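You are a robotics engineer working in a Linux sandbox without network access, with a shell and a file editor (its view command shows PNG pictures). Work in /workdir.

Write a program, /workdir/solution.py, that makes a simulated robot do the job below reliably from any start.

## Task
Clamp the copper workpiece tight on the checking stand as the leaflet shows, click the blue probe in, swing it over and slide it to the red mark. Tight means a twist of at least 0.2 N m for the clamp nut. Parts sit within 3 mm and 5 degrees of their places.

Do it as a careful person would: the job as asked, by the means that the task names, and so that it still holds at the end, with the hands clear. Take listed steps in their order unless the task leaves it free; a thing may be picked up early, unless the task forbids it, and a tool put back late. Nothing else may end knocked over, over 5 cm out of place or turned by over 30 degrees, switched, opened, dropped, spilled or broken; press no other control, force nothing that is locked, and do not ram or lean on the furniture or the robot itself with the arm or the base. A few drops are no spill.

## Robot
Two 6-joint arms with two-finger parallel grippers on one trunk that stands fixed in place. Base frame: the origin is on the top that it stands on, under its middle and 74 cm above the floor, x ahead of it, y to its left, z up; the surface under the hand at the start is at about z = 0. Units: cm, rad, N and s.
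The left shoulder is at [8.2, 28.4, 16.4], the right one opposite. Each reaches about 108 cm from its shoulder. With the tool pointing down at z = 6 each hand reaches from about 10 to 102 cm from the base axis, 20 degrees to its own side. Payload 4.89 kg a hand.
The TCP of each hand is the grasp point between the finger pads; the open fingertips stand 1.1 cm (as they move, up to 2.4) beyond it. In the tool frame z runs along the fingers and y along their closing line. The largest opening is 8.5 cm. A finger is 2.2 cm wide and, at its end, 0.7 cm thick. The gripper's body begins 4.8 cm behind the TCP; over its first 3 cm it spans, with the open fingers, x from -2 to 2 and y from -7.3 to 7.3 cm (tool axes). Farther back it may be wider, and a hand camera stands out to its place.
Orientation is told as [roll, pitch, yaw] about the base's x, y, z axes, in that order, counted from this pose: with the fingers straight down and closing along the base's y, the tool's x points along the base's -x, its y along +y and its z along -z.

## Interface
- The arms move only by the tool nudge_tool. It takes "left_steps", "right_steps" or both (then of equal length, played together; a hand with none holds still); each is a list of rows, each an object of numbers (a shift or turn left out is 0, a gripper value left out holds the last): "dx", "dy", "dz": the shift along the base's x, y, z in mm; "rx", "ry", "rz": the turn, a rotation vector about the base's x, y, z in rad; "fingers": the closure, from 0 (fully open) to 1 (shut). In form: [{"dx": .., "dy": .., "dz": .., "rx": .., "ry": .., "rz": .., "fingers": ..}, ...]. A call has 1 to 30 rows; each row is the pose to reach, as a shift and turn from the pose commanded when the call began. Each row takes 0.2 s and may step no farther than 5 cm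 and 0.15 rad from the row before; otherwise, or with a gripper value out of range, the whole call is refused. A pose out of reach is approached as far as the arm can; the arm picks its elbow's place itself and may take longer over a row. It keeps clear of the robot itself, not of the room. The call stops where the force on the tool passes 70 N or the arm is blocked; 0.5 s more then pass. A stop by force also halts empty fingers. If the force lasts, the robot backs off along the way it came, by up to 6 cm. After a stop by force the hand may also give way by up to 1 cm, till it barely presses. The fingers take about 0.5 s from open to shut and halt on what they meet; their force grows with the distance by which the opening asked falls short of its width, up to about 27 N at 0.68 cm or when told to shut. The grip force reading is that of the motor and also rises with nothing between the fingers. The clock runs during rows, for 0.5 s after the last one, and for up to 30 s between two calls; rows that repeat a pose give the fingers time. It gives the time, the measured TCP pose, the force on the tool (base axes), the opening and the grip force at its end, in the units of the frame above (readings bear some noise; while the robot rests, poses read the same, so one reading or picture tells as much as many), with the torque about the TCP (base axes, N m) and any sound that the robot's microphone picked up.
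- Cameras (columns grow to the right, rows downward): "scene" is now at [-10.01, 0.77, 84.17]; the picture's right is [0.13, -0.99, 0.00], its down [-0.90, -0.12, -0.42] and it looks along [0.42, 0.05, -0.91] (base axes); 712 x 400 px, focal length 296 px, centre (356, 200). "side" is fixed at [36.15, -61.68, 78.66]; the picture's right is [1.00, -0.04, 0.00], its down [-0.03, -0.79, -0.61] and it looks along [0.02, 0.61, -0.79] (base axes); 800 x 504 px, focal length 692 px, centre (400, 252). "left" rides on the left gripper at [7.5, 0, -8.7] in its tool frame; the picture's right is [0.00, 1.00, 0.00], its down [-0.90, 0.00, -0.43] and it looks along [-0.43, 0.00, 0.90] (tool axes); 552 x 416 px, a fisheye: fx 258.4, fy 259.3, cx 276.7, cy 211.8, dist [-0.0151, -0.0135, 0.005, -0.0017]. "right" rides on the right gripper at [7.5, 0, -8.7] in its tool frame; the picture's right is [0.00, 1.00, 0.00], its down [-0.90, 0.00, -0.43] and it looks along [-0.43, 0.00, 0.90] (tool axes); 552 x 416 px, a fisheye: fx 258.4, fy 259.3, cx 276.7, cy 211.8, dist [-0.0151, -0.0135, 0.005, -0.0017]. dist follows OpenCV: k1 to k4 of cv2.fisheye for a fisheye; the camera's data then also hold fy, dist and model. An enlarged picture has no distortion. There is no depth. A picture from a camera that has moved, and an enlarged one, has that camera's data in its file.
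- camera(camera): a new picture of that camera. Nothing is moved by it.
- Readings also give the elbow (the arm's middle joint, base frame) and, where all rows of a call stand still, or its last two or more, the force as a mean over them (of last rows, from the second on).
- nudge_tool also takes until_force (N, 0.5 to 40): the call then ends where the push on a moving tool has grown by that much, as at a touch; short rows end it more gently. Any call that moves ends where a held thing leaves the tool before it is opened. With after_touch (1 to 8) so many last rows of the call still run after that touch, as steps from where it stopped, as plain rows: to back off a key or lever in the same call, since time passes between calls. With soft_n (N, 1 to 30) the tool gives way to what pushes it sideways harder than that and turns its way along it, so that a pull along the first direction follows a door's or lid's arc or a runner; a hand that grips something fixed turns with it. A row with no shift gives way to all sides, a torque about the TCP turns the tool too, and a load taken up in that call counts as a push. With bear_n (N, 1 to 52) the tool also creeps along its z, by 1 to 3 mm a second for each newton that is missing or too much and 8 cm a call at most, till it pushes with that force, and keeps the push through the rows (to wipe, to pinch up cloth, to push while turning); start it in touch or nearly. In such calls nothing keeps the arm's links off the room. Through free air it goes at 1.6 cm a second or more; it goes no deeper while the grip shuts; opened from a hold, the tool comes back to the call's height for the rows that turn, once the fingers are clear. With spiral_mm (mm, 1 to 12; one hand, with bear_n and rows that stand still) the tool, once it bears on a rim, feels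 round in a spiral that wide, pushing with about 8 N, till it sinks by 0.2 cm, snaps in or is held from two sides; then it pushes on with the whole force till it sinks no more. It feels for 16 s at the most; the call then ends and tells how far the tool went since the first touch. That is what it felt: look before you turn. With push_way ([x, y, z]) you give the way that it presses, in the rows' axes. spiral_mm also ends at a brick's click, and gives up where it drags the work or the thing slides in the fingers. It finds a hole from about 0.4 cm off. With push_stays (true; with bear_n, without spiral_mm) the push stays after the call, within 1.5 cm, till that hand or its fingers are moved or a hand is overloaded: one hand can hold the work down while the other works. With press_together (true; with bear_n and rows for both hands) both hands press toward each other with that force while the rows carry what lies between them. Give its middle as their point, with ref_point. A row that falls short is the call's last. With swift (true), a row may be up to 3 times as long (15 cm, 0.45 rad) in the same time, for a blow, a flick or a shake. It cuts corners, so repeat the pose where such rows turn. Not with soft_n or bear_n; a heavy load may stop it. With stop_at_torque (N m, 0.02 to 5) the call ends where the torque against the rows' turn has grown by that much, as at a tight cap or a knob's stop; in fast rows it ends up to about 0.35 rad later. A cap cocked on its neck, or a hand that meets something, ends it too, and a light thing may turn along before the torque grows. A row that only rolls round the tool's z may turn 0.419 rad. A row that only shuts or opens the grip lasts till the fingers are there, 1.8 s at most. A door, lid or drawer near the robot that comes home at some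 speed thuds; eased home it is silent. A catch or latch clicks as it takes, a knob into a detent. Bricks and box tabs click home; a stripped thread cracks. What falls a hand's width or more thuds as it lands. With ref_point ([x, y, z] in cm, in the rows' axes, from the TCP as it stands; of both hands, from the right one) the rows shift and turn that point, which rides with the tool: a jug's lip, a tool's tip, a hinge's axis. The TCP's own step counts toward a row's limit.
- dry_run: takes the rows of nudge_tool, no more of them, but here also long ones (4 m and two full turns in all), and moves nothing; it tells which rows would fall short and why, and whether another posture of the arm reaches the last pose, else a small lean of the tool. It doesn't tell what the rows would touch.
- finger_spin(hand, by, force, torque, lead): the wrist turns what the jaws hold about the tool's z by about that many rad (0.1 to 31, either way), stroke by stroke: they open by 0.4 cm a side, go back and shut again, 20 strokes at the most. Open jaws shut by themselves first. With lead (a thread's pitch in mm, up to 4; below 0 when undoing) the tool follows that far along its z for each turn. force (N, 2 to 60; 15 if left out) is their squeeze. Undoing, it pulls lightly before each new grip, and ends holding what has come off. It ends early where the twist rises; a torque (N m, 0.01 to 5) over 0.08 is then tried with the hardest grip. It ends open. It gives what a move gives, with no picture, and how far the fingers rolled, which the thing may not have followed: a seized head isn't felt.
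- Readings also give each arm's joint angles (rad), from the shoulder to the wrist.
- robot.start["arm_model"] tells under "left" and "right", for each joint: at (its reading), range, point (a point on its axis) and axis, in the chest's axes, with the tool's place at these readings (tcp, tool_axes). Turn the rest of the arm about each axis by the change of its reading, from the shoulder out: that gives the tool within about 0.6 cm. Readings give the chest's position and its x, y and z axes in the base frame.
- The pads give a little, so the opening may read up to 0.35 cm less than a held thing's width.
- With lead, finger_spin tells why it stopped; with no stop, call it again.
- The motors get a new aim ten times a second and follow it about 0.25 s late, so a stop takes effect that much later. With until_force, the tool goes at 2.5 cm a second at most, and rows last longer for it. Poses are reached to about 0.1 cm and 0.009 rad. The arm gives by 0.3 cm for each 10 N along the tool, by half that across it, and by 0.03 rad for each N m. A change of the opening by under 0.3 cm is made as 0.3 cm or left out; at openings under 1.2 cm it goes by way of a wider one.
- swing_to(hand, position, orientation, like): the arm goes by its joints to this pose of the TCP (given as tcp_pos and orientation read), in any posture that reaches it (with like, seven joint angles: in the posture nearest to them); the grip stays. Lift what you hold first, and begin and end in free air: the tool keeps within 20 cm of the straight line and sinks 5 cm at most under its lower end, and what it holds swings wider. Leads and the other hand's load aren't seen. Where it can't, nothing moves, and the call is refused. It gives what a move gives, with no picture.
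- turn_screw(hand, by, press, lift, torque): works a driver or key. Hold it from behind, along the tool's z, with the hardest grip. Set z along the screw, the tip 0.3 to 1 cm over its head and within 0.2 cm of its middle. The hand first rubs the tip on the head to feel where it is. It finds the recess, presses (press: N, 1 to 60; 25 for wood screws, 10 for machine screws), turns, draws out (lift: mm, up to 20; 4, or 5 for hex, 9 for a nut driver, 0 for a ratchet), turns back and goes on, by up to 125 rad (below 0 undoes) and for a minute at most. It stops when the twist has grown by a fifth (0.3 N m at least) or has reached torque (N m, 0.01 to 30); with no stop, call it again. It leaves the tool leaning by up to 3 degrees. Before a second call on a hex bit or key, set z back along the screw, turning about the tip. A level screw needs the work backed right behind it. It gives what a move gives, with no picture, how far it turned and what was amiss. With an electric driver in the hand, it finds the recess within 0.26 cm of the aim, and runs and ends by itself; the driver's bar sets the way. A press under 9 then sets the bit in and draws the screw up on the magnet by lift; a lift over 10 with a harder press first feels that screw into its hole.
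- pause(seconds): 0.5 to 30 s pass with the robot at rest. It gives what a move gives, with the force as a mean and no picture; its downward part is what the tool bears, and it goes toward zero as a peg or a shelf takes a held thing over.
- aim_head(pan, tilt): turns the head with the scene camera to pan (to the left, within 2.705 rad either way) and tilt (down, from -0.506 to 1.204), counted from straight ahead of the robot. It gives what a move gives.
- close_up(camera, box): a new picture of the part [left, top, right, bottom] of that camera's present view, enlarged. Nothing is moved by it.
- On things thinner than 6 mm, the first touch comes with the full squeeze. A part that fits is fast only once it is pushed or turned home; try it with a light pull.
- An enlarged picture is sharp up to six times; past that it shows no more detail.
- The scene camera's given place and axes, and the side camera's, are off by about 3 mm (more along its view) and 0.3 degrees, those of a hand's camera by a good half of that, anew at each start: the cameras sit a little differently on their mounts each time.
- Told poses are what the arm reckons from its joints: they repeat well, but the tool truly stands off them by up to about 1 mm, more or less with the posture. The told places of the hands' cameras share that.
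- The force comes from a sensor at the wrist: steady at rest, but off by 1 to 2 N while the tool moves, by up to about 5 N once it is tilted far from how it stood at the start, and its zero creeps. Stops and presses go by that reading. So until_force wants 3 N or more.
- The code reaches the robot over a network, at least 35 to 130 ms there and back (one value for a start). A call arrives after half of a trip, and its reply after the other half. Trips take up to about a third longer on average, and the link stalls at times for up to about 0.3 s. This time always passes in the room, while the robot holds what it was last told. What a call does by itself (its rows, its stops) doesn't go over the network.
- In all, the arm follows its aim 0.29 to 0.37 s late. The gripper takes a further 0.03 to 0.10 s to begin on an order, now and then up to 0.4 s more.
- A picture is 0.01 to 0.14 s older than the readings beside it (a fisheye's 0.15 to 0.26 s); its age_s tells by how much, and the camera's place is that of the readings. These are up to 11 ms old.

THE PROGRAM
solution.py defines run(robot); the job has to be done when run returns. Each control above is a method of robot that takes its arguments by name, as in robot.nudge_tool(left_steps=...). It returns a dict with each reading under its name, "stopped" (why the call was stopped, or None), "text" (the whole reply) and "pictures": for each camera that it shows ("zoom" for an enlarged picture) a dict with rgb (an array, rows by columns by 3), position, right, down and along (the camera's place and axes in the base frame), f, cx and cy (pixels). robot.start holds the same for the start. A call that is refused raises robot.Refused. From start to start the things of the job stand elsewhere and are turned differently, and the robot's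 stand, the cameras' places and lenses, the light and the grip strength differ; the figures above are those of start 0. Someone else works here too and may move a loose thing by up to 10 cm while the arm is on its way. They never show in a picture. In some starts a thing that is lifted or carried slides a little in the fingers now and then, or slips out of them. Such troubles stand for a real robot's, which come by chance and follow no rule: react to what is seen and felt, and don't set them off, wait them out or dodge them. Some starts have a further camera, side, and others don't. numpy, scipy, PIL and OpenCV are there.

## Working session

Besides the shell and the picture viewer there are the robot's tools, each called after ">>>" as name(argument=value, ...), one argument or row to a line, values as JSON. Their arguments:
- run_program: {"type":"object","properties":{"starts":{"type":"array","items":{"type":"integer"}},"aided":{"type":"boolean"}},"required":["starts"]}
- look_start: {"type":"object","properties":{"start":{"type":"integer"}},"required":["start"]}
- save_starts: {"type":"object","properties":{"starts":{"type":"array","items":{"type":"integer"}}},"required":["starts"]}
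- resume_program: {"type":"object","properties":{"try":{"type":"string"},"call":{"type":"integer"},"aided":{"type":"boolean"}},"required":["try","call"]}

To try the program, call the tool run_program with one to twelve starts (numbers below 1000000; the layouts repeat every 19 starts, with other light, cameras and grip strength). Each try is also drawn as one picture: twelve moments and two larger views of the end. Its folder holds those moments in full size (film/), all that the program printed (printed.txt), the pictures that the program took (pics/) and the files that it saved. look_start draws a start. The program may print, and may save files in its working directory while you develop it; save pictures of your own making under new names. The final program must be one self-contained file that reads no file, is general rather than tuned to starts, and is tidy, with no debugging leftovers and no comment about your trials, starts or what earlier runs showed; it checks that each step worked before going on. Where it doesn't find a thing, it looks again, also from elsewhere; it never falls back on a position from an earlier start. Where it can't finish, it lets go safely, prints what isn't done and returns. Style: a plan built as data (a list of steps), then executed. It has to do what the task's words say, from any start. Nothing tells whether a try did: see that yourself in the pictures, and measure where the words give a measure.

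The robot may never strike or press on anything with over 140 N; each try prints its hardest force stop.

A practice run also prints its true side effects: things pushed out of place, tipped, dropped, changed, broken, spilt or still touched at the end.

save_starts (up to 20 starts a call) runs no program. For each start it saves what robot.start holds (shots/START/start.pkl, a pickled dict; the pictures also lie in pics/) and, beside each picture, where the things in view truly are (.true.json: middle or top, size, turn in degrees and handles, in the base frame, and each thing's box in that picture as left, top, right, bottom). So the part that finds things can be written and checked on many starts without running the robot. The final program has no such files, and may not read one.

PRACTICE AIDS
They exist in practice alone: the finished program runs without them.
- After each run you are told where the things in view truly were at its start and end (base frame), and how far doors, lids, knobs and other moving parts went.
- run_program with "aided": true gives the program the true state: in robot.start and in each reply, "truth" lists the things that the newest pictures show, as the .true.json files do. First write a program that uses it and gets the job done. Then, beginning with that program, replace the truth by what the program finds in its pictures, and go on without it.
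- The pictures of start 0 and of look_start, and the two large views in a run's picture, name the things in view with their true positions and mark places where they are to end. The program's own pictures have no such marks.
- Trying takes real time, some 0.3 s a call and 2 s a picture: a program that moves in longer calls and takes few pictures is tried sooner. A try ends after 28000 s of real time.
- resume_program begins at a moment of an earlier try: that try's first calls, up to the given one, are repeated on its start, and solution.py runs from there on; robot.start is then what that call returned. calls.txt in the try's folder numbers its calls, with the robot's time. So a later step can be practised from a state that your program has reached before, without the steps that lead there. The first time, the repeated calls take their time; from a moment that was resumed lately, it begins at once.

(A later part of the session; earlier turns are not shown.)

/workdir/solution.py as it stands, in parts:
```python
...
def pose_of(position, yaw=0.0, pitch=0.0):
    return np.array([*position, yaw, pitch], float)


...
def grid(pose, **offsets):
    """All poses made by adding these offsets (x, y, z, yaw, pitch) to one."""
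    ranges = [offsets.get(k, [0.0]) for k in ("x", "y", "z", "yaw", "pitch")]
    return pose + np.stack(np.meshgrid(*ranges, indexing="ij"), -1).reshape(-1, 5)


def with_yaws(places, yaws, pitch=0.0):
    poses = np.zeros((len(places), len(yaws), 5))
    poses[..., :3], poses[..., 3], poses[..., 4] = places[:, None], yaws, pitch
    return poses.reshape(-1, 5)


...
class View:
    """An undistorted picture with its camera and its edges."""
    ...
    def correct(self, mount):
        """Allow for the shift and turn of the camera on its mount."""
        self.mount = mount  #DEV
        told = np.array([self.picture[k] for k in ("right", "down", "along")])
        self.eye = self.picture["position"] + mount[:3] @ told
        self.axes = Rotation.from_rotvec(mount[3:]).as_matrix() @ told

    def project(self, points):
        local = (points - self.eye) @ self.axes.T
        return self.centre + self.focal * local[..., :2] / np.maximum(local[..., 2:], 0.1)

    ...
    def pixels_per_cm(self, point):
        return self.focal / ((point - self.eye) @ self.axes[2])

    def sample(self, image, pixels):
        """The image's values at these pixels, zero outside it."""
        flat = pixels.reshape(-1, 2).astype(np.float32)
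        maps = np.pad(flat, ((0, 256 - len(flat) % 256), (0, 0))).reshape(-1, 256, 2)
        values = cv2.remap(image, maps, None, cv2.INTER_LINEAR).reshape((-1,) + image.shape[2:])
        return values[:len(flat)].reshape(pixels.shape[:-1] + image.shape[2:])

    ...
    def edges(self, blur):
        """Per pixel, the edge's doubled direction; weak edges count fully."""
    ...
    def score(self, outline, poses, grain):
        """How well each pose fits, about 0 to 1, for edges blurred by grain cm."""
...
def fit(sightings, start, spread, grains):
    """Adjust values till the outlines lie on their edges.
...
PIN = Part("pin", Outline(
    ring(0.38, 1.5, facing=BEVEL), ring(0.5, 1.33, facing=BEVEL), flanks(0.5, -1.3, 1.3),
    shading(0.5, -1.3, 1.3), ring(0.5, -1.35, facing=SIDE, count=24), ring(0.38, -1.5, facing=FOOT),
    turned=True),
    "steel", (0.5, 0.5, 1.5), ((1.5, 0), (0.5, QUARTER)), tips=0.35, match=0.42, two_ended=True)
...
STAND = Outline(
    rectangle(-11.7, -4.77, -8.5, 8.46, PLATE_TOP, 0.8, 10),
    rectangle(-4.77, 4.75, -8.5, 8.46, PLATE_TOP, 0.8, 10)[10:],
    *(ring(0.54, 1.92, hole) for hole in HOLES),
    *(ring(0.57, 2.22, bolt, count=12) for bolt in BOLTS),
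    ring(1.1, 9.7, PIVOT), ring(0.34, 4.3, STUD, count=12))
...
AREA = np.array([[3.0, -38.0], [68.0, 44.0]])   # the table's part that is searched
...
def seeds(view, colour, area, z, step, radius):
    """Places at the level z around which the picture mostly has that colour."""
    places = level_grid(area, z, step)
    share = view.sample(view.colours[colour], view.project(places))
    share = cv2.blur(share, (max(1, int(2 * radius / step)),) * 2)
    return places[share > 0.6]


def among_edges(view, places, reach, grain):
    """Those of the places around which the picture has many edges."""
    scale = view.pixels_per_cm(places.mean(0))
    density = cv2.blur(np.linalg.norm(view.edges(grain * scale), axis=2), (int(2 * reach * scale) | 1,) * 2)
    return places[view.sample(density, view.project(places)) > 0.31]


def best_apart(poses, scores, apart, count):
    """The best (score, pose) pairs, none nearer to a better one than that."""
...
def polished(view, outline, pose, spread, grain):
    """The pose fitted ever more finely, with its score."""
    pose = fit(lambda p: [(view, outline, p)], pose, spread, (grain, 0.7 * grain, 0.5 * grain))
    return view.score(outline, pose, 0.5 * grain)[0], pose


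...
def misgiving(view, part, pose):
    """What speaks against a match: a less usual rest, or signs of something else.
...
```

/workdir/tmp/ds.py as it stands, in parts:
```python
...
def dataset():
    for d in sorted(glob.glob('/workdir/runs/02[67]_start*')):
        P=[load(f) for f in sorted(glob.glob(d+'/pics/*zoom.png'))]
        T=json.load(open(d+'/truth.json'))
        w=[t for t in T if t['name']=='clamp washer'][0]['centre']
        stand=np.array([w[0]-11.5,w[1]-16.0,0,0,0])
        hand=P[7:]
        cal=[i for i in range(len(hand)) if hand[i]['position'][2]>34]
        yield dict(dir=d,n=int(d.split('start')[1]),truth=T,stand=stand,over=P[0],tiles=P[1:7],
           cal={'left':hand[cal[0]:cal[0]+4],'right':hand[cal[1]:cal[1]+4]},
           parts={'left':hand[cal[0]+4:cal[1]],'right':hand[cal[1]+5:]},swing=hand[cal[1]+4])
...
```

View /workdir/tmp/m.png

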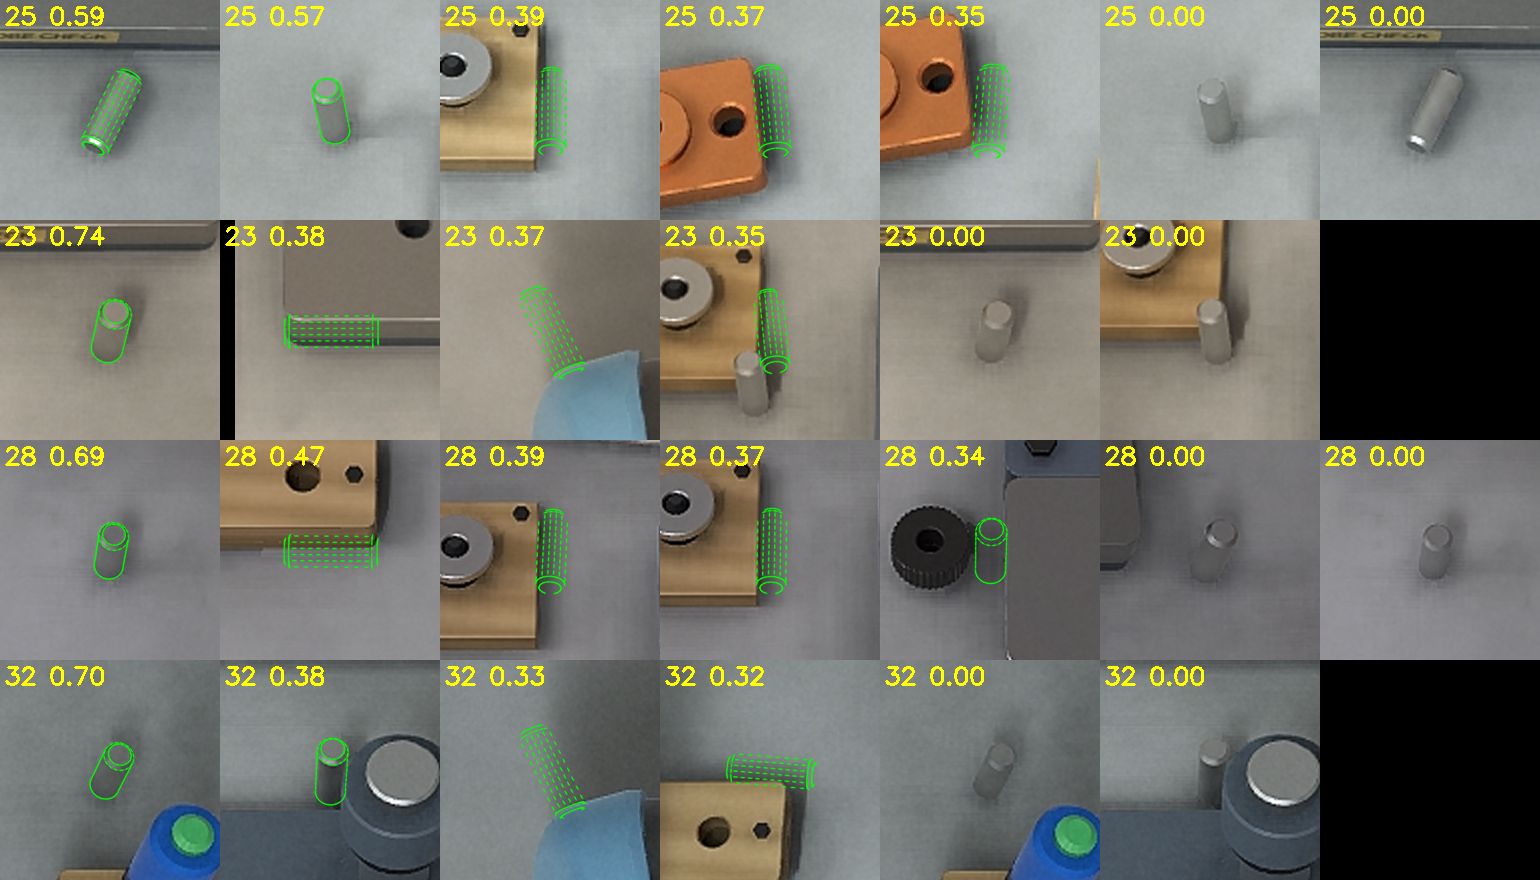

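```bash
cd /workdir; cat > tmp/t1.py <<'E'
import sys; sys.path[:0]=['.','tmp']
from ds import *
from solution import *
def pins():
    for d in dataset():
        ov=View(d['over']); T=d['truth']
        w=[t for t in T if t['name']=='clamp washer'][0]['centre']; st=pose_of((w[0]-3.27,w[1]-15.48,0))
        def sighting(m): ov.correct(m); return [(ov,STAND,st)]
        mount=fit(sighting,np.zeros(6),[.3,.3,.5]+[.005]*3,(.35,.2,.15))
        V=[View(p,mount) for p in d['tiles']]
        for t in T:
            if t['name'].endswith('pin') and t['centre'][2]>1:
                p=pose_of(t['centre'])
                yield d['n'],p,max(V,key=lambda v:np.minimum(v.project(p[:3]),np.array(v.rgb.shape[1::-1])-v.project(p[:3])).min())
for n,p,v in pins():
    s,q=max((polished(v,PIN.outline,g,[.15,.15,0,0,0],.08) for g in grid(p,x=[-.15,.15],y=[-.15,.15])),key=lambda a:a[0])
    scale=v.pixels_per_cm(p[:3]); den=cv2.blur(np.linalg.norm(v.edges(.08*scale),axis=2),(int(1.3*scale)|1,)*2)
    allp=among_edges(v,seeds(v,'steel',AREA,1.5,.24,.4),.65,.08); sc=v.score(PIN.outline,with_yaws(allp,[0]),.144)
    near=np.linalg.norm(allp[:,:2]-q[:2],axis=1)<.3
    print(n,p[:2],'raw %.2f mis %.2f dens %.2f seeds %d coarse %.2f'%(s,misgiving(v,PIN,q),v.sample(den,v.project(q[None,:3]))[0],near.sum(),sc[near].max() if near.any() else 0),
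      'rank',sum(a>(sc[near].max() if near.any() else 0) for a,_ in best_apart(with_yaws(allp,[0]),sc,.8,200)),'grains',np.round([v.score(PIN.outline,q,g)[0] for g in (.04,.08,.11,.144)],2),len(allp))
E
timeout 500 python tmp/t1.py
```

```text
19 [25.7  2. ] raw 0.66 mis 0.00 dens 0.55 seeds 4 coarse 0.46 rank 2 grains [0.66 0.67 0.63 0.55] 6675
19 [ 15.8 -13.4] raw 0.63 mis 0.07 dens 0.51 seeds 6 coarse 0.43 rank 3 grains [0.63 0.63 0.56 0.45] 3871
25 [41.4 12.3] raw 0.57 mis 0.00 dens 0.56 seeds 5 coarse 0.36 rank 5 grains [0.57 0.51 0.43 0.36] 5114
20 [15.1 -9.7] raw 0.65 mis 0.04 dens 0.48 seeds 5 coarse 0.48 rank 1 grains [0.65 0.69 0.65 0.6 ] 3700
20 [22.9 -2.1] raw 0.66 mis 0.00 dens 0.53 seeds 5 coarse 0.52 rank 0 grains [0.66 0.64 0.6  0.54] 3700
21 [20.2 -3.2] raw 0.71 mis 0.00 dens 0.59 seeds 4 coarse 0.57 rank 0 grains [0.71 0.72 0.66 0.55] 4473
21 [ 29.3 -16.7] raw 0.71 mis 0.00 dens 0.47 seeds 4 coarse 0.46 rank 1 grains [0.71 0.64 0.52 0.38] 7668
23 [26.1 -9.7] raw 0.74 mis 0.00 dens 0.51 seeds 5 coarse 0.66 rank 0 grains [0.74 0.71 0.64 0.59] 7353
23 [41.1  7.8] raw 0.71 mis 0.08 dens 0.55 seeds 4 coarse 0.54 rank 0 grains [0.71 0.72 0.68 0.62] 5565
26 [25.8 21.8] raw 0.65 mis 0.00 dens 0.60 seeds 4 coarse 0.39 rank 2 grains [0.65 0.62 0.56 0.45] 6518
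26 [44.2 16.4] raw 0.60 mis 0.00 dens 0.54 seeds 4 coarse 0.49 rank 1 grains [0.6  0.58 0.54 0.5 ] 6518
27 [56.7 18.7] raw 0.54 mis 0.00 dens 0.51 seeds 6 coarse 0.54 rank 0 grains [0.54 0.51 0.44 0.37] 5182
27 [ 37.2 -22.4] raw 0.49 mis 0.00 dens 0.46 seeds 5 coarse 0.29 rank 25 grains [0.49 0.44 0.33 0.25] 6618
28 [ 29.5 -20.8] raw 0.52 mis 0.03 dens 0.43 seeds 4 coarse 0.25 rank 43 grains [0.52 0.45 0.3  0.2 ] 8102
28 [23.1 -6.2] raw 0.68 mis 0.00 dens 0.61 seeds 6 coarse 0.41 rank 0 grains [0.68 0.65 0.57 0.46] 4365
29 [16.8 -8.7] raw 0.55 mis 0.00 dens 0.51 seeds 4 coarse 0.53 rank 0 grains [0.55 0.57 0.55 0.5 ] 3783
29 [22.1 11.3] raw 0.61 mis 0.00 dens 0.51 seeds 5 coarse 0.46 rank 1 grains [0.61 0.61 0.55 0.48] 3981
30 [25.  12.6] raw 0.74 mis 0.00 dens 0.58 seeds 4 coarse 0.45 rank 2 grains [0.74 0.73 0.67 0.57] 5839
30 [34.3  6.6] raw 0.69 mis 0.03 dens 0.56 seeds 4 coarse 0.63 rank 0 grains [0.69 0.65 0.57 0.5 ] 5839
32 [ 23.3 -18.2] raw 0.74 mis 0.04 dens 0.54 seeds 6 coarse 0.47 rank 2 grains [0.74 0.72 0.64 0.52] 4539
32 [37.7 -3.1] raw 0.40 mis 0.01 dens 0.60 seeds 4 coarse 0.30 rank 30 grains [0.4  0.37 0.33 0.31] 6763
34 [47.  18.1] raw 0.73 mis 0.03 dens 0.58 seeds 4 coarse 0.35 rank 17 grains [0.73 0.69 0.57 0.43] 6081
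34 [24.4 17.7] raw 0.65 mis 0.00 dens 0.61 seeds 6 coarse 0.48 rank 1 grains [0.65 0.67 0.62 0.52] 4299
35 [21.8 13.9] raw 0.65 mis 0.00 dens 0.55 seeds 4 coarse 0.64 rank 0 grains [0.65 0.65 0.6  0.53] 4666
35 [49.5 -6.5] raw 0.63 mis 0.00 dens 0.50 seeds 6 coarse 0.47 rank 1 grains [0.63 0.61 0.55 0.46] 8977
37 [42.8 19. ] raw 0.59 mis 0.01 dens 0.51 seeds 5 coarse 0.59 rank 0 grains [0.59 0.62 0.62 0.61] 4901
37 [ 13.8 -17.8] raw 0.62 mis 0.02 dens 0.48 seeds 6 coarse 0.46 rank 0 grains [0.62 0.62 0.53 0.45] 4610
```

```bash
cd /workdir; wc -l src/*.py; cat src/10_geometry.py src/20_vision.py src/25_room.py
```

```text
   89 src/10_geometry.py
  206 src/20_vision.py
   72 src/25_room.py
  144 src/30_things.py
  131 src/40_search.py
  146 src/45_bench.py
  214 src/50_hand.py
  311 src/60_worker.py
  296 src/70_job.py
   44 src/90_plan.py
   36 src/95_dev.py
 1689 total
import re
from dataclasses import dataclass
from functools import cached_property
from itertools import chain

import cv2
import numpy as np
from scipy.optimize import least_squares
from scipy.spatial.transform import Rotation

UP = np.array([0.0, 0.0, 1.0])
QUARTER = np.pi / 2


# ---------------------------------------------------------------- geometry
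# A pose is [x, y, z, yaw, pitch]: cm in the base frame, a turn about the
# vertical, then a lean about the turned y axis (a hand's closing line).

def pose_of(position, yaw=0.0, pitch=0.0):
    return np.array([*position, yaw, pitch], float)


def axes_of(pose):
    """The rotation matrix of a pose, or of each in an array of poses."""
    pose = np.asarray(pose, float)
    cy, sy = np.cos(pose[..., 3]), np.sin(pose[..., 3])
    cp, sp = np.cos(pose[..., 4]), np.sin(pose[..., 4])
    cells = [cy * cp, -sy, cy * sp, sy * cp, cy, sy * sp, -sp, 0 * sp, cp]
    return np.stack(cells, -1).reshape(pose.shape[:-1] + (3, 3))


def point_on(pose, local):
    """Points given in a pose's own axes, in the base frame."""
    return pose[:3] + np.asarray(local, float) @ axes_of(pose).T


def shifted(pose, shift):
    """The pose, or each in an array of poses, shifted along the base's axes."""
    return np.concatenate([pose[..., :3] + shift, pose[..., 3:]], -1)


def moved(pose, local):
    """The pose shifted along its own axes."""
    return shifted(pose, axes_of(pose) @ local)


def backed(pose, distance):
    return moved(pose, (0, 0, distance))


def at_height(pose, z):
    return pose_of((*pose[:2], z), *pose[3:])


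def subdivided(path, step, turn):
    """Poses along a path, at most that far apart, resting once at each corner."""
    poses = []
    for start, end in zip(path, path[1:]):
        change = end - start
        count = max(np.linalg.norm(change[:3]) / step, np.hypot(*change[3:]) / turn)
        poses += list(np.linspace(start, end, int(count) + 2))
    return np.array(poses[1:])


def unit(vectors):
    return vectors / (np.linalg.norm(vectors, axis=-1, keepdims=True) + 1e-9)


def wrapped(angle, period=2 * np.pi):
    return (angle + period / 2) % period - period / 2


def grid(pose, **offsets):
    """All poses made by adding these offsets (x, y, z, yaw, pitch) to one."""
    ranges = [offsets.get(k, [0.0]) for k in ("x", "y", "z", "yaw", "pitch")]
    return pose + np.stack(np.meshgrid(*ranges, indexing="ij"), -1).reshape(-1, 5)


def with_yaws(places, yaws, pitch=0.0):
    poses = np.zeros((len(places), len(yaws), 5))
    poses[..., :3], poses[..., 3], poses[..., 4] = places[:, None], yaws, pitch
    return poses.reshape(-1, 5)


def around(reach, step):
    count = int(round(reach / step))
    return np.arange(-count, count + 1) * step


# ------------------------------------------------------------------ vision
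# A thing is found by laying its outline over the edges in a picture. An
# outline is an array of samples, each a point, the edge's direction there
# and a normal that has to face the camera for the edge to show.

def ring(radius, z, centre=(0, 0), facing=(0, 1), count=16):
    """A level circle; facing is its normal as (outward, upward)."""
    angle = (np.arange(count) + 0.5) * 2 * np.pi / count
    out = np.stack([np.cos(angle), np.sin(angle), 0 * angle], 1)
    return np.stack([radius * out + [*centre, z], np.cross(UP, out),
                     facing[0] * out + facing[1] * UP], 1)


def line(start, end, facing=(0, 0, 1), count=8):
    start, end = np.array(start, float), np.array(end, float)
    points = start + np.outer((np.arange(count) + 0.5) / count, end - start)
    return np.stack(np.broadcast_arrays(points, unit(end - start), facing), 1)


def flanks(radius, low, high, count=8):
    """The two silhouette lines of a cylinder."""
    return np.vstack([line((0, y, low), (0, y, high), (1, 0, 0), count)
                      for y in (-radius, radius)])


def shading(radius, low, high, count=10):
    """Lines of light and shade along a cylinder, which show when it is seen from the side."""
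    return np.vstack([line((radius * np.cos(a), radius * np.sin(a), low),
                           (radius * np.cos(a), radius * np.sin(a), high), (1, 0, -1), count)
                      for a in (-0.64, -0.2, 0.2, 0.64)])


def rectangle(x0, x1, y0, y1, z, corner=0.5, count=8):
    """A level rectangle without its rounded corners."""
    return np.vstack(
        [line((x, y0 + corner, z), (x, y1 - corner, z), count=count) for x in (x0, x1)]
        + [line((x0 + corner, y, z), (x1 - corner, y, z), count=count) for y in (y0, y1)])


class Outline:
    def __init__(self, *edges, turned=False):
        """A turned body looks alike from all round: its x axis faces the eye."""
        self.samples = np.vstack(edges)
        self.turned = turned

    def above(self, z):
        """The outline of a thing that is hidden up to that level."""
        return Outline(self.samples[self.samples[:, 0, 2] > z], turned=self.turned)

    def placed(self, poses, eye):
        """Points, directions and visibility for each of the poses."""
        axes = axes_of(poses)
        if self.turned:
            side = unit(np.cross(axes[..., 2], eye - poses[:, :3]))
            axes = np.stack([np.cross(side, axes[..., 2]), side, axes[..., 2]], -1)
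        moved = self.samples.reshape(-1, 3) @ axes.transpose(0, 2, 1)
        points = moved[:, 0::3] + poses[:, None, :3]
        shown = np.einsum("nmk,nmk->nm", moved[:, 2::3], eye - points) > 0
        return points, moved[:, 1::3], shown


class View:
    """An undistorted picture with its camera and its edges."""

    def __init__(self, picture, mount=np.zeros(6)):
        self.picture = picture
        self.rgb = np.asarray(picture["rgb"], np.float32)
        self.focal = picture["f"]
        self.centre = np.array([picture["cx"], picture["cy"]])
        self.fields = {}
        self.correct(mount)

    def correct(self, mount):
        """Allow for the shift and turn of the camera on its mount."""
        self.mount = mount  #DEV
        told = np.array([self.picture[k] for k in ("right", "down", "along")])
        self.eye = self.picture["position"] + mount[:3] @ told
        self.axes = Rotation.from_rotvec(mount[3:]).as_matrix() @ told

    def project(self, points):
        local = (points - self.eye) @ self.axes.T
        return self.centre + self.focal * local[..., :2] / np.maximum(local[..., 2:], 0.1)

    def on_level(self, pixels, z):
        """Where the rays through these pixels meet the level z."""
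        rays = self.axes[2] + (pixels - self.centre) / self.focal @ self.axes[:2]
        return self.eye + rays * (z - self.eye[2]) / rays[..., 2:]

    def pixels_per_cm(self, point):
        return self.focal / ((point - self.eye) @ self.axes[2])

    def sample(self, image, pixels):
        """The image's values at these pixels, zero outside it."""
        flat = pixels.reshape(-1, 2).astype(np.float32)
        maps = np.pad(flat, ((0, 256 - len(flat) % 256), (0, 0))).reshape(-1, 256, 2)
        values = cv2.remap(image, maps, None, cv2.INTER_LINEAR).reshape((-1,) + image.shape[2:])
        return values[:len(flat)].reshape(pixels.shape[:-1] + image.shape[2:])

    @cached_property
    def colours(self):
        """A mask for each kind of colour, judged against the grey of the table."""
        rgb = cv2.blur(self.rgb, (3, 3)) + 1
        light = rgb.mean(2)
        tint = rgb / light[..., None]
        tint /= np.median(tint[np.ptp(tint, axis=2) < 0.3], axis=0)
        warm = tint[..., 0] - tint[..., 2]
        green = tint[..., 1] - (tint[..., 0] + tint[..., 2]) / 2
        light = light / np.median(light)
        lit = light > 0.25
        masks = {
            "copper": lit & (warm > 0.65) & (green < -0.03) & (green > -0.35),
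            "wood": lit & (warm > 0.3) & (warm < 0.85) & (green > -0.02),
            "red": (warm > 0.6) & (green < -0.45),
            "yellow": lit & (warm > 0.7) & (green > 0.1),
            "blue": warm < -0.85,
            "slate": lit & (warm < -0.1) & (warm > -0.42),
            "black": light < 0.52,
            "steel": (light > 0.35) & (abs(warm) < 0.25),
        }
        return {name: mask.astype(np.float32) for name, mask in masks.items()}

    def uncovered(self, solids):
        """A mask of the picture without the silhouettes of these solids."""
        mask = np.ones(self.rgb.shape[:2], np.float32)
        for solid in solids:
            corners = solid.corners()
            if ((corners - self.eye) @ self.axes[2]).max() > 3:
                pixels = np.clip(self.project(corners), -20000, 20000).astype(np.int32)
                cv2.fillConvexPoly(mask, cv2.convexHull(pixels), 0)
        return mask

    def edges(self, blur):
        """Per pixel, the edge's doubled direction; weak edges count fully."""
        blur = round(max(blur, 0.8), 1)
        if blur not in self.fields:
            mix = np.array([[1, 1, 1], [0.7, 0, -0.7], [-0.4, 0.8, -0.4]], np.float32)
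            smooth = cv2.GaussianBlur(self.rgb @ mix.T / 3, (0, 0), blur)
            gy, gx = np.gradient(smooth, axis=(0, 1))
            energy = (gx * gx + gy * gy).sum(2)
            noise = 3 * np.median(energy) + (0.3 / blur) ** 2
            level = cv2.GaussianBlur(energy, (0, 0), 1.5 * blur) + 0.25 * energy + noise
            field = np.dstack([(gx * gx - gy * gy).sum(2), 2 * (gx * gy).sum(2)])
            self.fields[blur] = (field / level[..., None]).astype(np.float32)
        return self.fields[blur]

    def trace(self, outline, poses):
        """Pixels, normals in the picture and visibility of an outline."""
        points, directions, shown = outline.placed(poses, self.eye)
        pixels = self.project(points)
        along = unit(self.project(points + 0.01 * directions) - pixels)
        return pixels, along[..., ::-1] * [1, -1], shown

    def agreement(self, pixels, normals, blur):
        field = self.sample(self.edges(blur), pixels)
        nx, ny = normals[..., 0], normals[..., 1]
        return field[..., 0] * (nx * nx - ny * ny) + field[..., 1] * 2 * nx * ny

    def score(self, outline, poses, grain):
        """How well each pose fits, about 0 to 1, for edges blurred by grain cm."""
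        poses = np.atleast_2d(poses)
        blur = grain * self.pixels_per_cm(poses[:, :3].mean(0))
        scores = []
        for first in range(0, len(poses), 2000):
            pixels, normals, shown = self.trace(outline, poses[first:first + 2000])
            total = (self.agreement(pixels, normals, blur) * shown).sum(1)
            scores.append(total / np.maximum(shown.sum(1), 1))
        return np.concatenate(scores)

    def snap(self, outline, pose, grain):
        """For each sample of the outline, the nearest edge across it."""
        blur = max(grain * self.pixels_per_cm(pose[:3]), 0.8)
        pixels, normals, shown = (a[0] for a in self.trace(outline, pose[None]))
        steps = np.linspace(-3, 3, 49)
        across = pixels[:, None] + normals[:, None] * steps[:, None] * blur
        profile = self.agreement(across, normals[:, None], blur)
        peak = (profile * np.exp(-steps ** 2 / 10)).argmax(1)
        near = np.maximum(profile, 0) ** 2 * (abs(steps - steps[peak, None]) < 1.1)
        offset = near @ steps / (near.sum(1) + 1e-6) * blur
        weight = np.clip(profile[np.arange(len(peak)), peak], 0, 1) * shown / blur
        return pixels + normals * offset[:, None], normals * weight[:, None]


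def fit(sightings, start, spread, grains):
    """Adjust values till the outlines lie on their edges.

    sightings(values) lists (view, outline, pose); spread is how far each
    value may plausibly be off, zero for one that is known.
    """
    start, spread = np.array(start, float), np.array(spread, float)

    def misfit(free, targets):
        rests = [free]
        for (view, outline, pose), (edge, pull) in zip(sightings(start + free * spread), targets):
            pixels = view.project(outline.placed(pose[None], view.eye)[0][0])
            gap = 2 * ((pixels - edge) * pull).sum(1)
            rests.append(np.sign(gap) * np.sqrt(np.log1p(gap ** 2)))
        return np.concatenate(rests)

    free = np.zeros(len(start))
    for grain in grains:
        targets = [view.snap(outline, pose, grain)
                   for view, outline, pose in sightings(start + free * spread)]
        free = least_squares(misfit, free, args=(targets,), method="lm", max_nfev=200).x
    return start + free * spread


# --------------------------------------------------------------- clearance
# Obstacles are solids; a hand is a set of balls, each [x, y, z, radius].

OPEN = 8.52


@dataclass(eq=False)
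class Solid:
    """A box in its pose's axes, widened all round by a radius."""
    pose: np.ndarray
    half: tuple
    radius: float = 0.0

    def distance(self, points):
        past = abs((points - self.pose[:3]) @ axes_of(self.pose)) - self.half
        flat = (np.linalg.norm(np.maximum(past[..., :2], 0), axis=-1)
                + np.minimum(past[..., :2].max(-1), 0) - self.radius)
        upright = past[..., 2]
        return (np.hypot(np.maximum(flat, 0), np.maximum(upright, 0))
                + np.minimum(np.maximum(flat, upright), 0))

    def top(self):
        return self.corners()[:, 2].max()

    def is_under(self, points):
        """Whether each point is over this (level) solid."""
        return self.distance(points * [1, 1, 0] + self.pose[2] * UP) < 0

    def corners(self):
        angle = (np.arange(24) + 0.5) * np.pi / 6
        out = np.stack([np.cos(angle), np.sin(angle), np.arange(24) - 11.5], 1)
        return point_on(self.pose, np.sign(out) * self.half + self.radius * out * [1, 1, 0])


def block(frame, xs, ys, zs, radius=0.0):
    spans = np.array([xs, ys, zs], float)
    return Solid(moved(frame, spans.mean(1)), np.ptp(spans, axis=1) / 2, radius)


def post(frame, centre, radius, low, high):
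    return block(frame, centre[:1] * 2, centre[1:] * 2, (low, high), radius)


def gaps(balls, solids):
    """For each set of balls, its least distance from each of the solids."""
    return np.stack([(solid.distance(balls[..., :3]) - balls[..., 3]).min(-1)
                     for solid in solids], -1)


def sight_lines(eyes, point):
    """For each of the eyes, points (as balls) along its way to a point."""
    centres = point + np.arange(1.5, 16, 0.7)[:, None] * unit(eyes - point)[:, None]
    return np.pad(centres, ((0, 0), (0, 0), (0, 1)))


def finger_reach(width):
    """How far the fingertips stand beyond the TCP at this opening."""
    return np.interp(width, (0, 1.24, 2.56, 4.24, 5.9, OPEN), (2.41, 2.44, 2.38, 2.23, 1.91, 1.1))


def gripper_balls(width):
    """The gripper and its camera in the hand's axes, z toward the wrist."""
    tip, inner = -finger_reach(width), width / 2
    finger = [(x, inner + 0.38, tip + z, 0.42) for x in (-0.72, 0, 0.72) for z in (0.42, 1.2, 2)]
    finger += [(x, inner + 0.7, tip + 3, 0.7) for x in (-0.5, 0.5)]
    finger += [(x, inner + 0.7, tip + 4.7, 0.9) for x in (-1.1, 1.1)]
    finger += [(0, inner + 1.7, tip + 4.8, 1.4), (0, inner / 2 + 3, 5.2, 1.7),
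               (0, 5.1, 7.5, 1.8), (0, 1.6, 5.4, 2.0), (0, 2, 8, 2.6)]
    body = [(0, 0, 11, 4.3), (0, 0, 15, 4.2), (0, 0, 19, 4.5), (-4.5, 0, 13, 2), (-7.6, 0, 9.8, 2.8)]
    return np.vstack([finger, np.multiply(finger, [1, -1, 1, 1]), body])
```

```bash
cd /workdir; cat src/30_things.py src/40_search.py
```

```text
# -------------------------------------------------------------- the things
# Shapes in cm, each in its own axes. Loose parts have their middle at zero.

SIDE, BEVEL, DOWN, FOOT = (1, 0), (1, 1), (0, -1), (1, -1.5)
LAPS = around(2 * np.pi, 2 * np.pi)
ANY_YAW = around(4.0, 0.2)
LEANS = (0, -0.2, 0.2, -0.35, 0.35, -0.55, 0.55, 0.8)
SLANTS = (1.0, 0.8, -0.55, -0.4)


def lies(pitch):
    return abs(np.sin(pitch)) > 0.5


@dataclass(eq=False)
class Part:
    name: str
    outline: Outline
    colour: str
    half: tuple     # half its length, width and height
    rests: tuple    # (height of its middle, pitch) in which it can rest
    tips: float     # the fingertips' level on it, from its middle
    match: float    # the least score of its outline that is believed
    grain: float = 0.08
    two_ended: bool = False
    perch: float = 0.0  # the height of its middle on its wooden block, if it has one
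    play: float = 0.8   # how far from the fingers' middle it may be held

    def has_heading(self, pose):
        return not self.outline.turned or lies(pose[4])

    def is_sure(self, score):
        return score > self.match + 0.15

    def grips(self, pose, floor):
        """The poses of a hand that grip the part, if that rests so on this floor.

        A part that is not upright is taken at a slant, so that the hand can tip it
        a quarter turn and set it down again; or else straight from above.
        """
        turns = [0, np.pi] if self.has_heading(pose) else [0]
        if pose[4]:
            one_way = lies(pose[4]) and not self.two_ended
            ways = [(turn, lean) for turn in turns for lean in (0, *SLANTS)
                    if not (one_way and lean * np.cos(turn) < 0)]
            aside = max(self.tips + 0.25, 1.7 - self.half[2]) if lies(pose[4]) else 0.4
            level = floor + 0.1
        else:
            ways = [(turn, lean) for turn in turns for lean in (LEANS if self.half[2] < 3 else [0])]
            aside, level = 0, max(pose[2] + self.tips, floor + 0.1)
        yaws = pose[3] + LAPS if self.has_heading(pose) else ANY_YAW
        grips = np.vstack([with_yaws(pose[None, :3], yaws + turn, lean) for turn, lean in ways])
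        yaws, leans = grips[:, 3:].T
        grips[:, :2] += aside * (np.sign(leans) * [np.cos(yaws), np.sin(yaws)]).T
        grips[:, 2] = level + 1.1 * (np.cos(leans) + abs(np.sin(leans)))
        return backed(grips, finger_reach(2 * self.half[1]) - 1.1)

    def solids(self, pose):
        length, width, height = self.half
        if self.outline.turned:
            return [post(pose, (0, 0), width, -height, height)]
        return [block(pose, (-length, length), (-width, width), (-height, 0.4)),
                post(pose, BOSS, 1.4, 0, height)]


BOSS = (2.2, 0)
PIN = Part("pin", Outline(
    ring(0.38, 1.5, facing=BEVEL), ring(0.5, 1.33, facing=BEVEL), flanks(0.5, -1.3, 1.3),
    shading(0.5, -1.3, 1.3), ring(0.5, -1.35, facing=SIDE, count=24), ring(0.38, -1.5, facing=FOOT),
    turned=True),
    "steel", (0.5, 0.5, 1.5), ((1.5, 0), (0.5, QUARTER)), tips=0.35, match=0.42, two_ended=True)
PAST_PIN = [Outline(flanks(0.5, *span, 6), shading(0.5, *span, 4), turned=True)
            for span in ((2.5, 4.5), (-4.5, -2.5))]
WORKPIECE = Part("workpiece", Outline(
    rectangle(-5.68, 5.68, -2.19, 2.19, 0.4), ring(0.63, 0.4, (4.8, 0)),
    ring(0.63, 0.4, (-4.8, 0)), ring(0.56, 0.4, (-1.6, 0)),
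    ring(1.39, 0.8, BOSS), ring(0.5, 0.8, BOSS)),
    "copper", (5.7, 2.2, 0.8), ((0.8, 0),), tips=-0.5, match=0.42, grain=0.16)
WASHER = Part("washer", Outline(
    ring(1.28, 0.15, count=32), ring(0.46, 0.15), ring(1.3, -0.15, facing=SIDE), turned=True),
    "steel", (1.3, 1.3, 0.2), ((0.2, 0),), tips=-0.22, match=0.6, perch=2.1)
NUT = Part("nut", Outline(
    ring(1.29, 0.75, count=24), ring(1.29, 0.75, facing=SIDE), ring(0.46, 0.75), flanks(1.29, -0.3, 0.7, 3),
    ring(1.29, -0.31, facing=SIDE, count=24), ring(1.29, -0.31, facing=DOWN),
    ring(0.8, -0.75, facing=FOOT, count=24), ring(0.46, -0.75, facing=DOWN), turned=True),
    "black", (1.3, 1.3, 0.75), ((0.75, 0), (1.3, QUARTER), (0.75, np.pi)),
    tips=-0.45, match=0.45, play=0.15)
PROBE = Part("probe", Outline(
    ring(0.63, 5.6), ring(1.15, 5.0, facing=BEVEL, count=24), flanks(1.15, -0.8, 4.5),
    ring(1.15, -0.9, facing=SIDE, count=24), turned=True),
    "blue", (1.15, 1.15, 6.0), ((1.15, QUARTER),), tips=2.9, match=0.55, perch=6.6)

# The stand's zero is on the table, under the middle of its blue plate.
PLATE_TOP = 2.0
HOLES = ((-8.25, -5.3), (-8.25, 4.3))
STUD = (-8.25, 1.1)
THREAD_LEAD = 1.25  # mm
PIVOT = (1.77, -4.92)
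BOLTS = ((-3.48, -7.51), (-3.48, 7.23), (3.58, 7.23))
STAND = Outline(
    rectangle(-11.7, -4.77, -8.5, 8.46, PLATE_TOP, 0.8, 10),
    rectangle(-4.77, 4.75, -8.5, 8.46, PLATE_TOP, 0.8, 10)[10:],
    *(ring(0.54, 1.92, hole) for hole in HOLES),
    *(ring(0.57, 2.22, bolt, count=12) for bolt in BOLTS),
    ring(1.1, 9.7, PIVOT), ring(0.34, 4.3, STUD, count=12))


def stand_solids(pose):
    return [block(pose, (-11.2, 4.25), (-8, 8), (0, PLATE_TOP), 0.5),
            post(pose, PIVOT, 2.0, 0, 9.7), post(pose, STUD, 0.45, 0, 4.3),
            *(post(pose, bolt, 0.6, 0, 2.25) for bolt in BOLTS)]


# The swing arm's zero is under the pivot; swung home it has the stand's yaw.
# The slide's zero is the arm's, shifted outward by its travel.
KNOB = (-13.5, 0)
KNOB_TOP = 11.2
SOCKET = (-7.2, 2.2)
SOCKET_TOP = 8.8
SCALE_TOP = 8.0
SWING_ARM = Outline(
    ring(1.1, 9.7), ring(0.7, KNOB_TOP, KNOB), line((-5.2, -2.44, SCALE_TOP), (-14, -2.44, SCALE_TOP)),
    *(line((-2, y, 8.45), (-12.5, y, 8.45), count=12) for y in (-0.79, 0.79)))
SLIDE = Outline(ring(0.63, SOCKET_TOP, SOCKET), ring(1.19, SOCKET_TOP, SOCKET, count=24),
                rectangle(-8.45, -5.95, -1.1, 1.1, SOCKET_TOP, 0.2, 4)[:12])


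def swing_solids(arm, slide):
    return [block(arm, (-14.3, 0), (-2.5, 0.8), (7, 8.45)), post(arm, KNOB, 0.7, 8, KNOB_TOP),
            block(slide, (-8.45, -5.95), (-1.2, 1.2), (6.8, SOCKET_TOP)),
            post(slide, SOCKET, 1.2, 6.8, SOCKET_TOP)]


# The leaflet's zero is the middle of its foot; it leans back from there.
LEAFLET_LEAN = 0.495
LEAFLET = Outline(
    line((0, -21, 0), (0, 21, 0), count=40),
    *(line((0, y, 0), (8.6, y, 15.9), count=16) for y in (-21, 21)))


def leaflet_solid(pose):
    return block(pose_of(pose[:3], pose[3], LEAFLET_LEAN), (-0.2, 12), (-21, 21), (-1, 30.5), 0.4)


# ------------------------------------------------------------------ search

AREA = np.array([[3.0, -38.0], [68.0, 44.0]])   # the table's part that is searched
OVERVIEW = AREA + [[-1, -7], [12, 7]]


def level_grid(area, z, step):
    xs, ys = (np.arange(low, high, step) for low, high in area.T)
    return np.stack(np.broadcast_arrays(xs[:, None], ys[None], z), -1)


def area_round(point, reach):
    return point[:2] + np.array([[-reach], [reach]])


def seeds(view, colour, area, z, step, radius):
    """Places at the level z around which the picture mostly has that colour."""
    places = level_grid(area, z, step)
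    share = view.sample(view.colours[colour], view.project(places))
    share = cv2.blur(share, (max(1, int(2 * radius / step)),) * 2)
    return places[share > 0.6]


def among_edges(view, places, reach, grain):
    """Those of the places around which the picture has many edges."""
    scale = view.pixels_per_cm(places.mean(0))
    density = cv2.blur(np.linalg.norm(view.edges(grain * scale), axis=2), (int(2 * reach * scale) | 1,) * 2)
    return places[view.sample(density, view.project(places)) > 0.31]


def best_apart(poses, scores, apart, count):
    """The best (score, pose) pairs, none nearer to a better one than that."""
    found = []
    while len(poses) and len(found) < count:
        best = scores.argmax()
        found.append((scores[best], poses[best]))
        keep = np.linalg.norm(poses[:, :2] - poses[best, :2], axis=1) > apart
        poses, scores = poses[keep], scores[keep]
    return found


def best_of(found):
    return max(found, key=lambda pair: pair[0], default=(0.0, None))


def polished(view, outline, pose, spread, grain):
    """The pose fitted ever more finely, with its score."""
    pose = fit(lambda p: [(view, outline, p)], pose, spread, (grain, 0.7 * grain, 0.5 * grain))
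    return view.score(outline, pose, 0.5 * grain)[0], pose


def find_fixture(view, outline, places, yaws, grain):
    """The best (score, pose) of a big thing standing on the table."""
    poses = with_yaws(places.reshape(-1, 3) * [1, 1, 0], yaws)
    rough = best_apart(poses, view.score(outline, poses, grain), 1.0, 5) if len(poses) else []
    return best_of(polished(view, outline, pose, [1, 1, 0, 0.1, 0], grain) for _, pose in rough)


def misgiving(view, part, pose):
    """What speaks against a match: a less usual rest, or signs of something else.

    The nut's underside and a lying pin have faint edges, so a match counts for more.
    """
    doubt = (-0.04 if part is PIN else 0.09) * lies(pose[4])
    if part is NUT:
        doubt -= 0.13 * (axes_of(pose)[:, 2] @ (view.eye - pose[:3]) < 0)
    if part is PIN:
        doubt += 0.15 * sum(max(view.score(edges, pose, 0.08)[0], 0) for edges in PAST_PIN)
        core = view.project(point_on(pose, np.outer((0, 1.5), UP)))
        rim = view.project(pose[:3] + ring(1.9, 0)[:, 0])
        doubt += 0.3 * (1 - view.sample(view.colours["steel"], core).min())
        doubt += 0.3 * view.sample(view.colours["black"], rim).mean()
    return doubt


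def find_part(view, part, floor, z, pitch, area, solids):
    """Likely (score, pose) pairs of a part over a floor, with its middle at the level z.

    Places at which the picture shows one of the solids are passed over.
    """
    outline, grain, step = part.outline, part.grain, 3 * part.grain
    places = seeds(view, part.colour, area, z, step, 0.8 * part.half[1])
    places = places[floor.is_under(places)]
    if len(places) and part.colour in ("steel", "black"):
        places = among_edges(view, places, 1.3 * part.half[1], grain)
    ends = places[:, None] + np.outer((-0.7, 1.0), UP) * part.half[1 if lies(pitch) else 2]
    places = places[view.sample(view.uncovered(solids), view.project(ends)).any(1)]
    if not len(places):
        return []
    turn, headings = 0, [[0.0]]
    if part.has_heading(pose_of(places[0], 0, pitch)):
        turn = 1.3 * step / max(part.half)
        headings = [around(QUARTER, turn) + way for way in (0, np.pi)][:2 - part.two_ended]
    found = []
    for poses in (with_yaws(places, yaws, pitch) for yaws in headings):
        for _, pose in best_apart(poses, view.score(outline, poses, 1.8 * grain), 0.8, 20):
            near = grid(pose, x=around(5 * grain, grain), y=around(5 * grain, grain),
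                        yaw=np.unique([-turn / 2, 0, turn / 2]))
            found += best_apart(near, view.score(outline, near, grain), 0, 1)
    fitted = [polished(view, outline, pose, [0.15, 0.15, 0, turn / 3, 0], grain)
              for _, pose in sorted(found, key=lambda pair: -pair[0])[:6]]
    return [(score - misgiving(view, part, pose), pose) for score, pose in fitted]


def find_slide(view, arm):
    """The (score, frame) of the slide on the arm, while its socket is empty."""
    frames = np.array([moved(arm, (-travel, 0, 0)) for travel in np.arange(-0.3, 4.6, 0.1)])
    frame = frames[view.score(SLIDE, frames, 0.1).argmax()]
    return polished(view, SLIDE, frame, [0.05, 0.05, 0, 0, 0], 0.08)


def place_on_scale(view, arm, colour):
    """How far out along the arm's scale a colour shows, or None."""
    pixels = np.argwhere(view.colours[colour])[:, ::-1]
    along, across, _ = ((view.on_level(pixels, SCALE_TOP) - arm[:3]) @ axes_of(arm)).T
    places = -along[(along > -13) & (along < -5) & (across > -2.3) & (across < -1.0)]
    return np.median(places) if len(places) > 10 else None


def find_wood(view):
    """The level rectangles, as (pose, half sizes), that wooden blocks stand on."""
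    step, wood = 0.2, view.colours["wood"]
    seen = [view.sample(wood, view.project(level_grid(AREA, z, step))) > 0.5 for z in (0, 1)]
    blobs = cv2.findContours((seen[0] & seen[1]).astype(np.uint8), cv2.RETR_EXTERNAL,
                             cv2.CHAIN_APPROX_SIMPLE)[0]
    boxes = [cv2.minAreaRect(blob[..., ::-1].copy()) for blob in blobs]
    return [(pose_of((*(AREA[0] + step * np.array(middle)), 0), np.radians(angle)),
             step * (np.array(size) + 1) / 2)
            for middle, size, angle in boxes if min(size) * step > 2.2]
```

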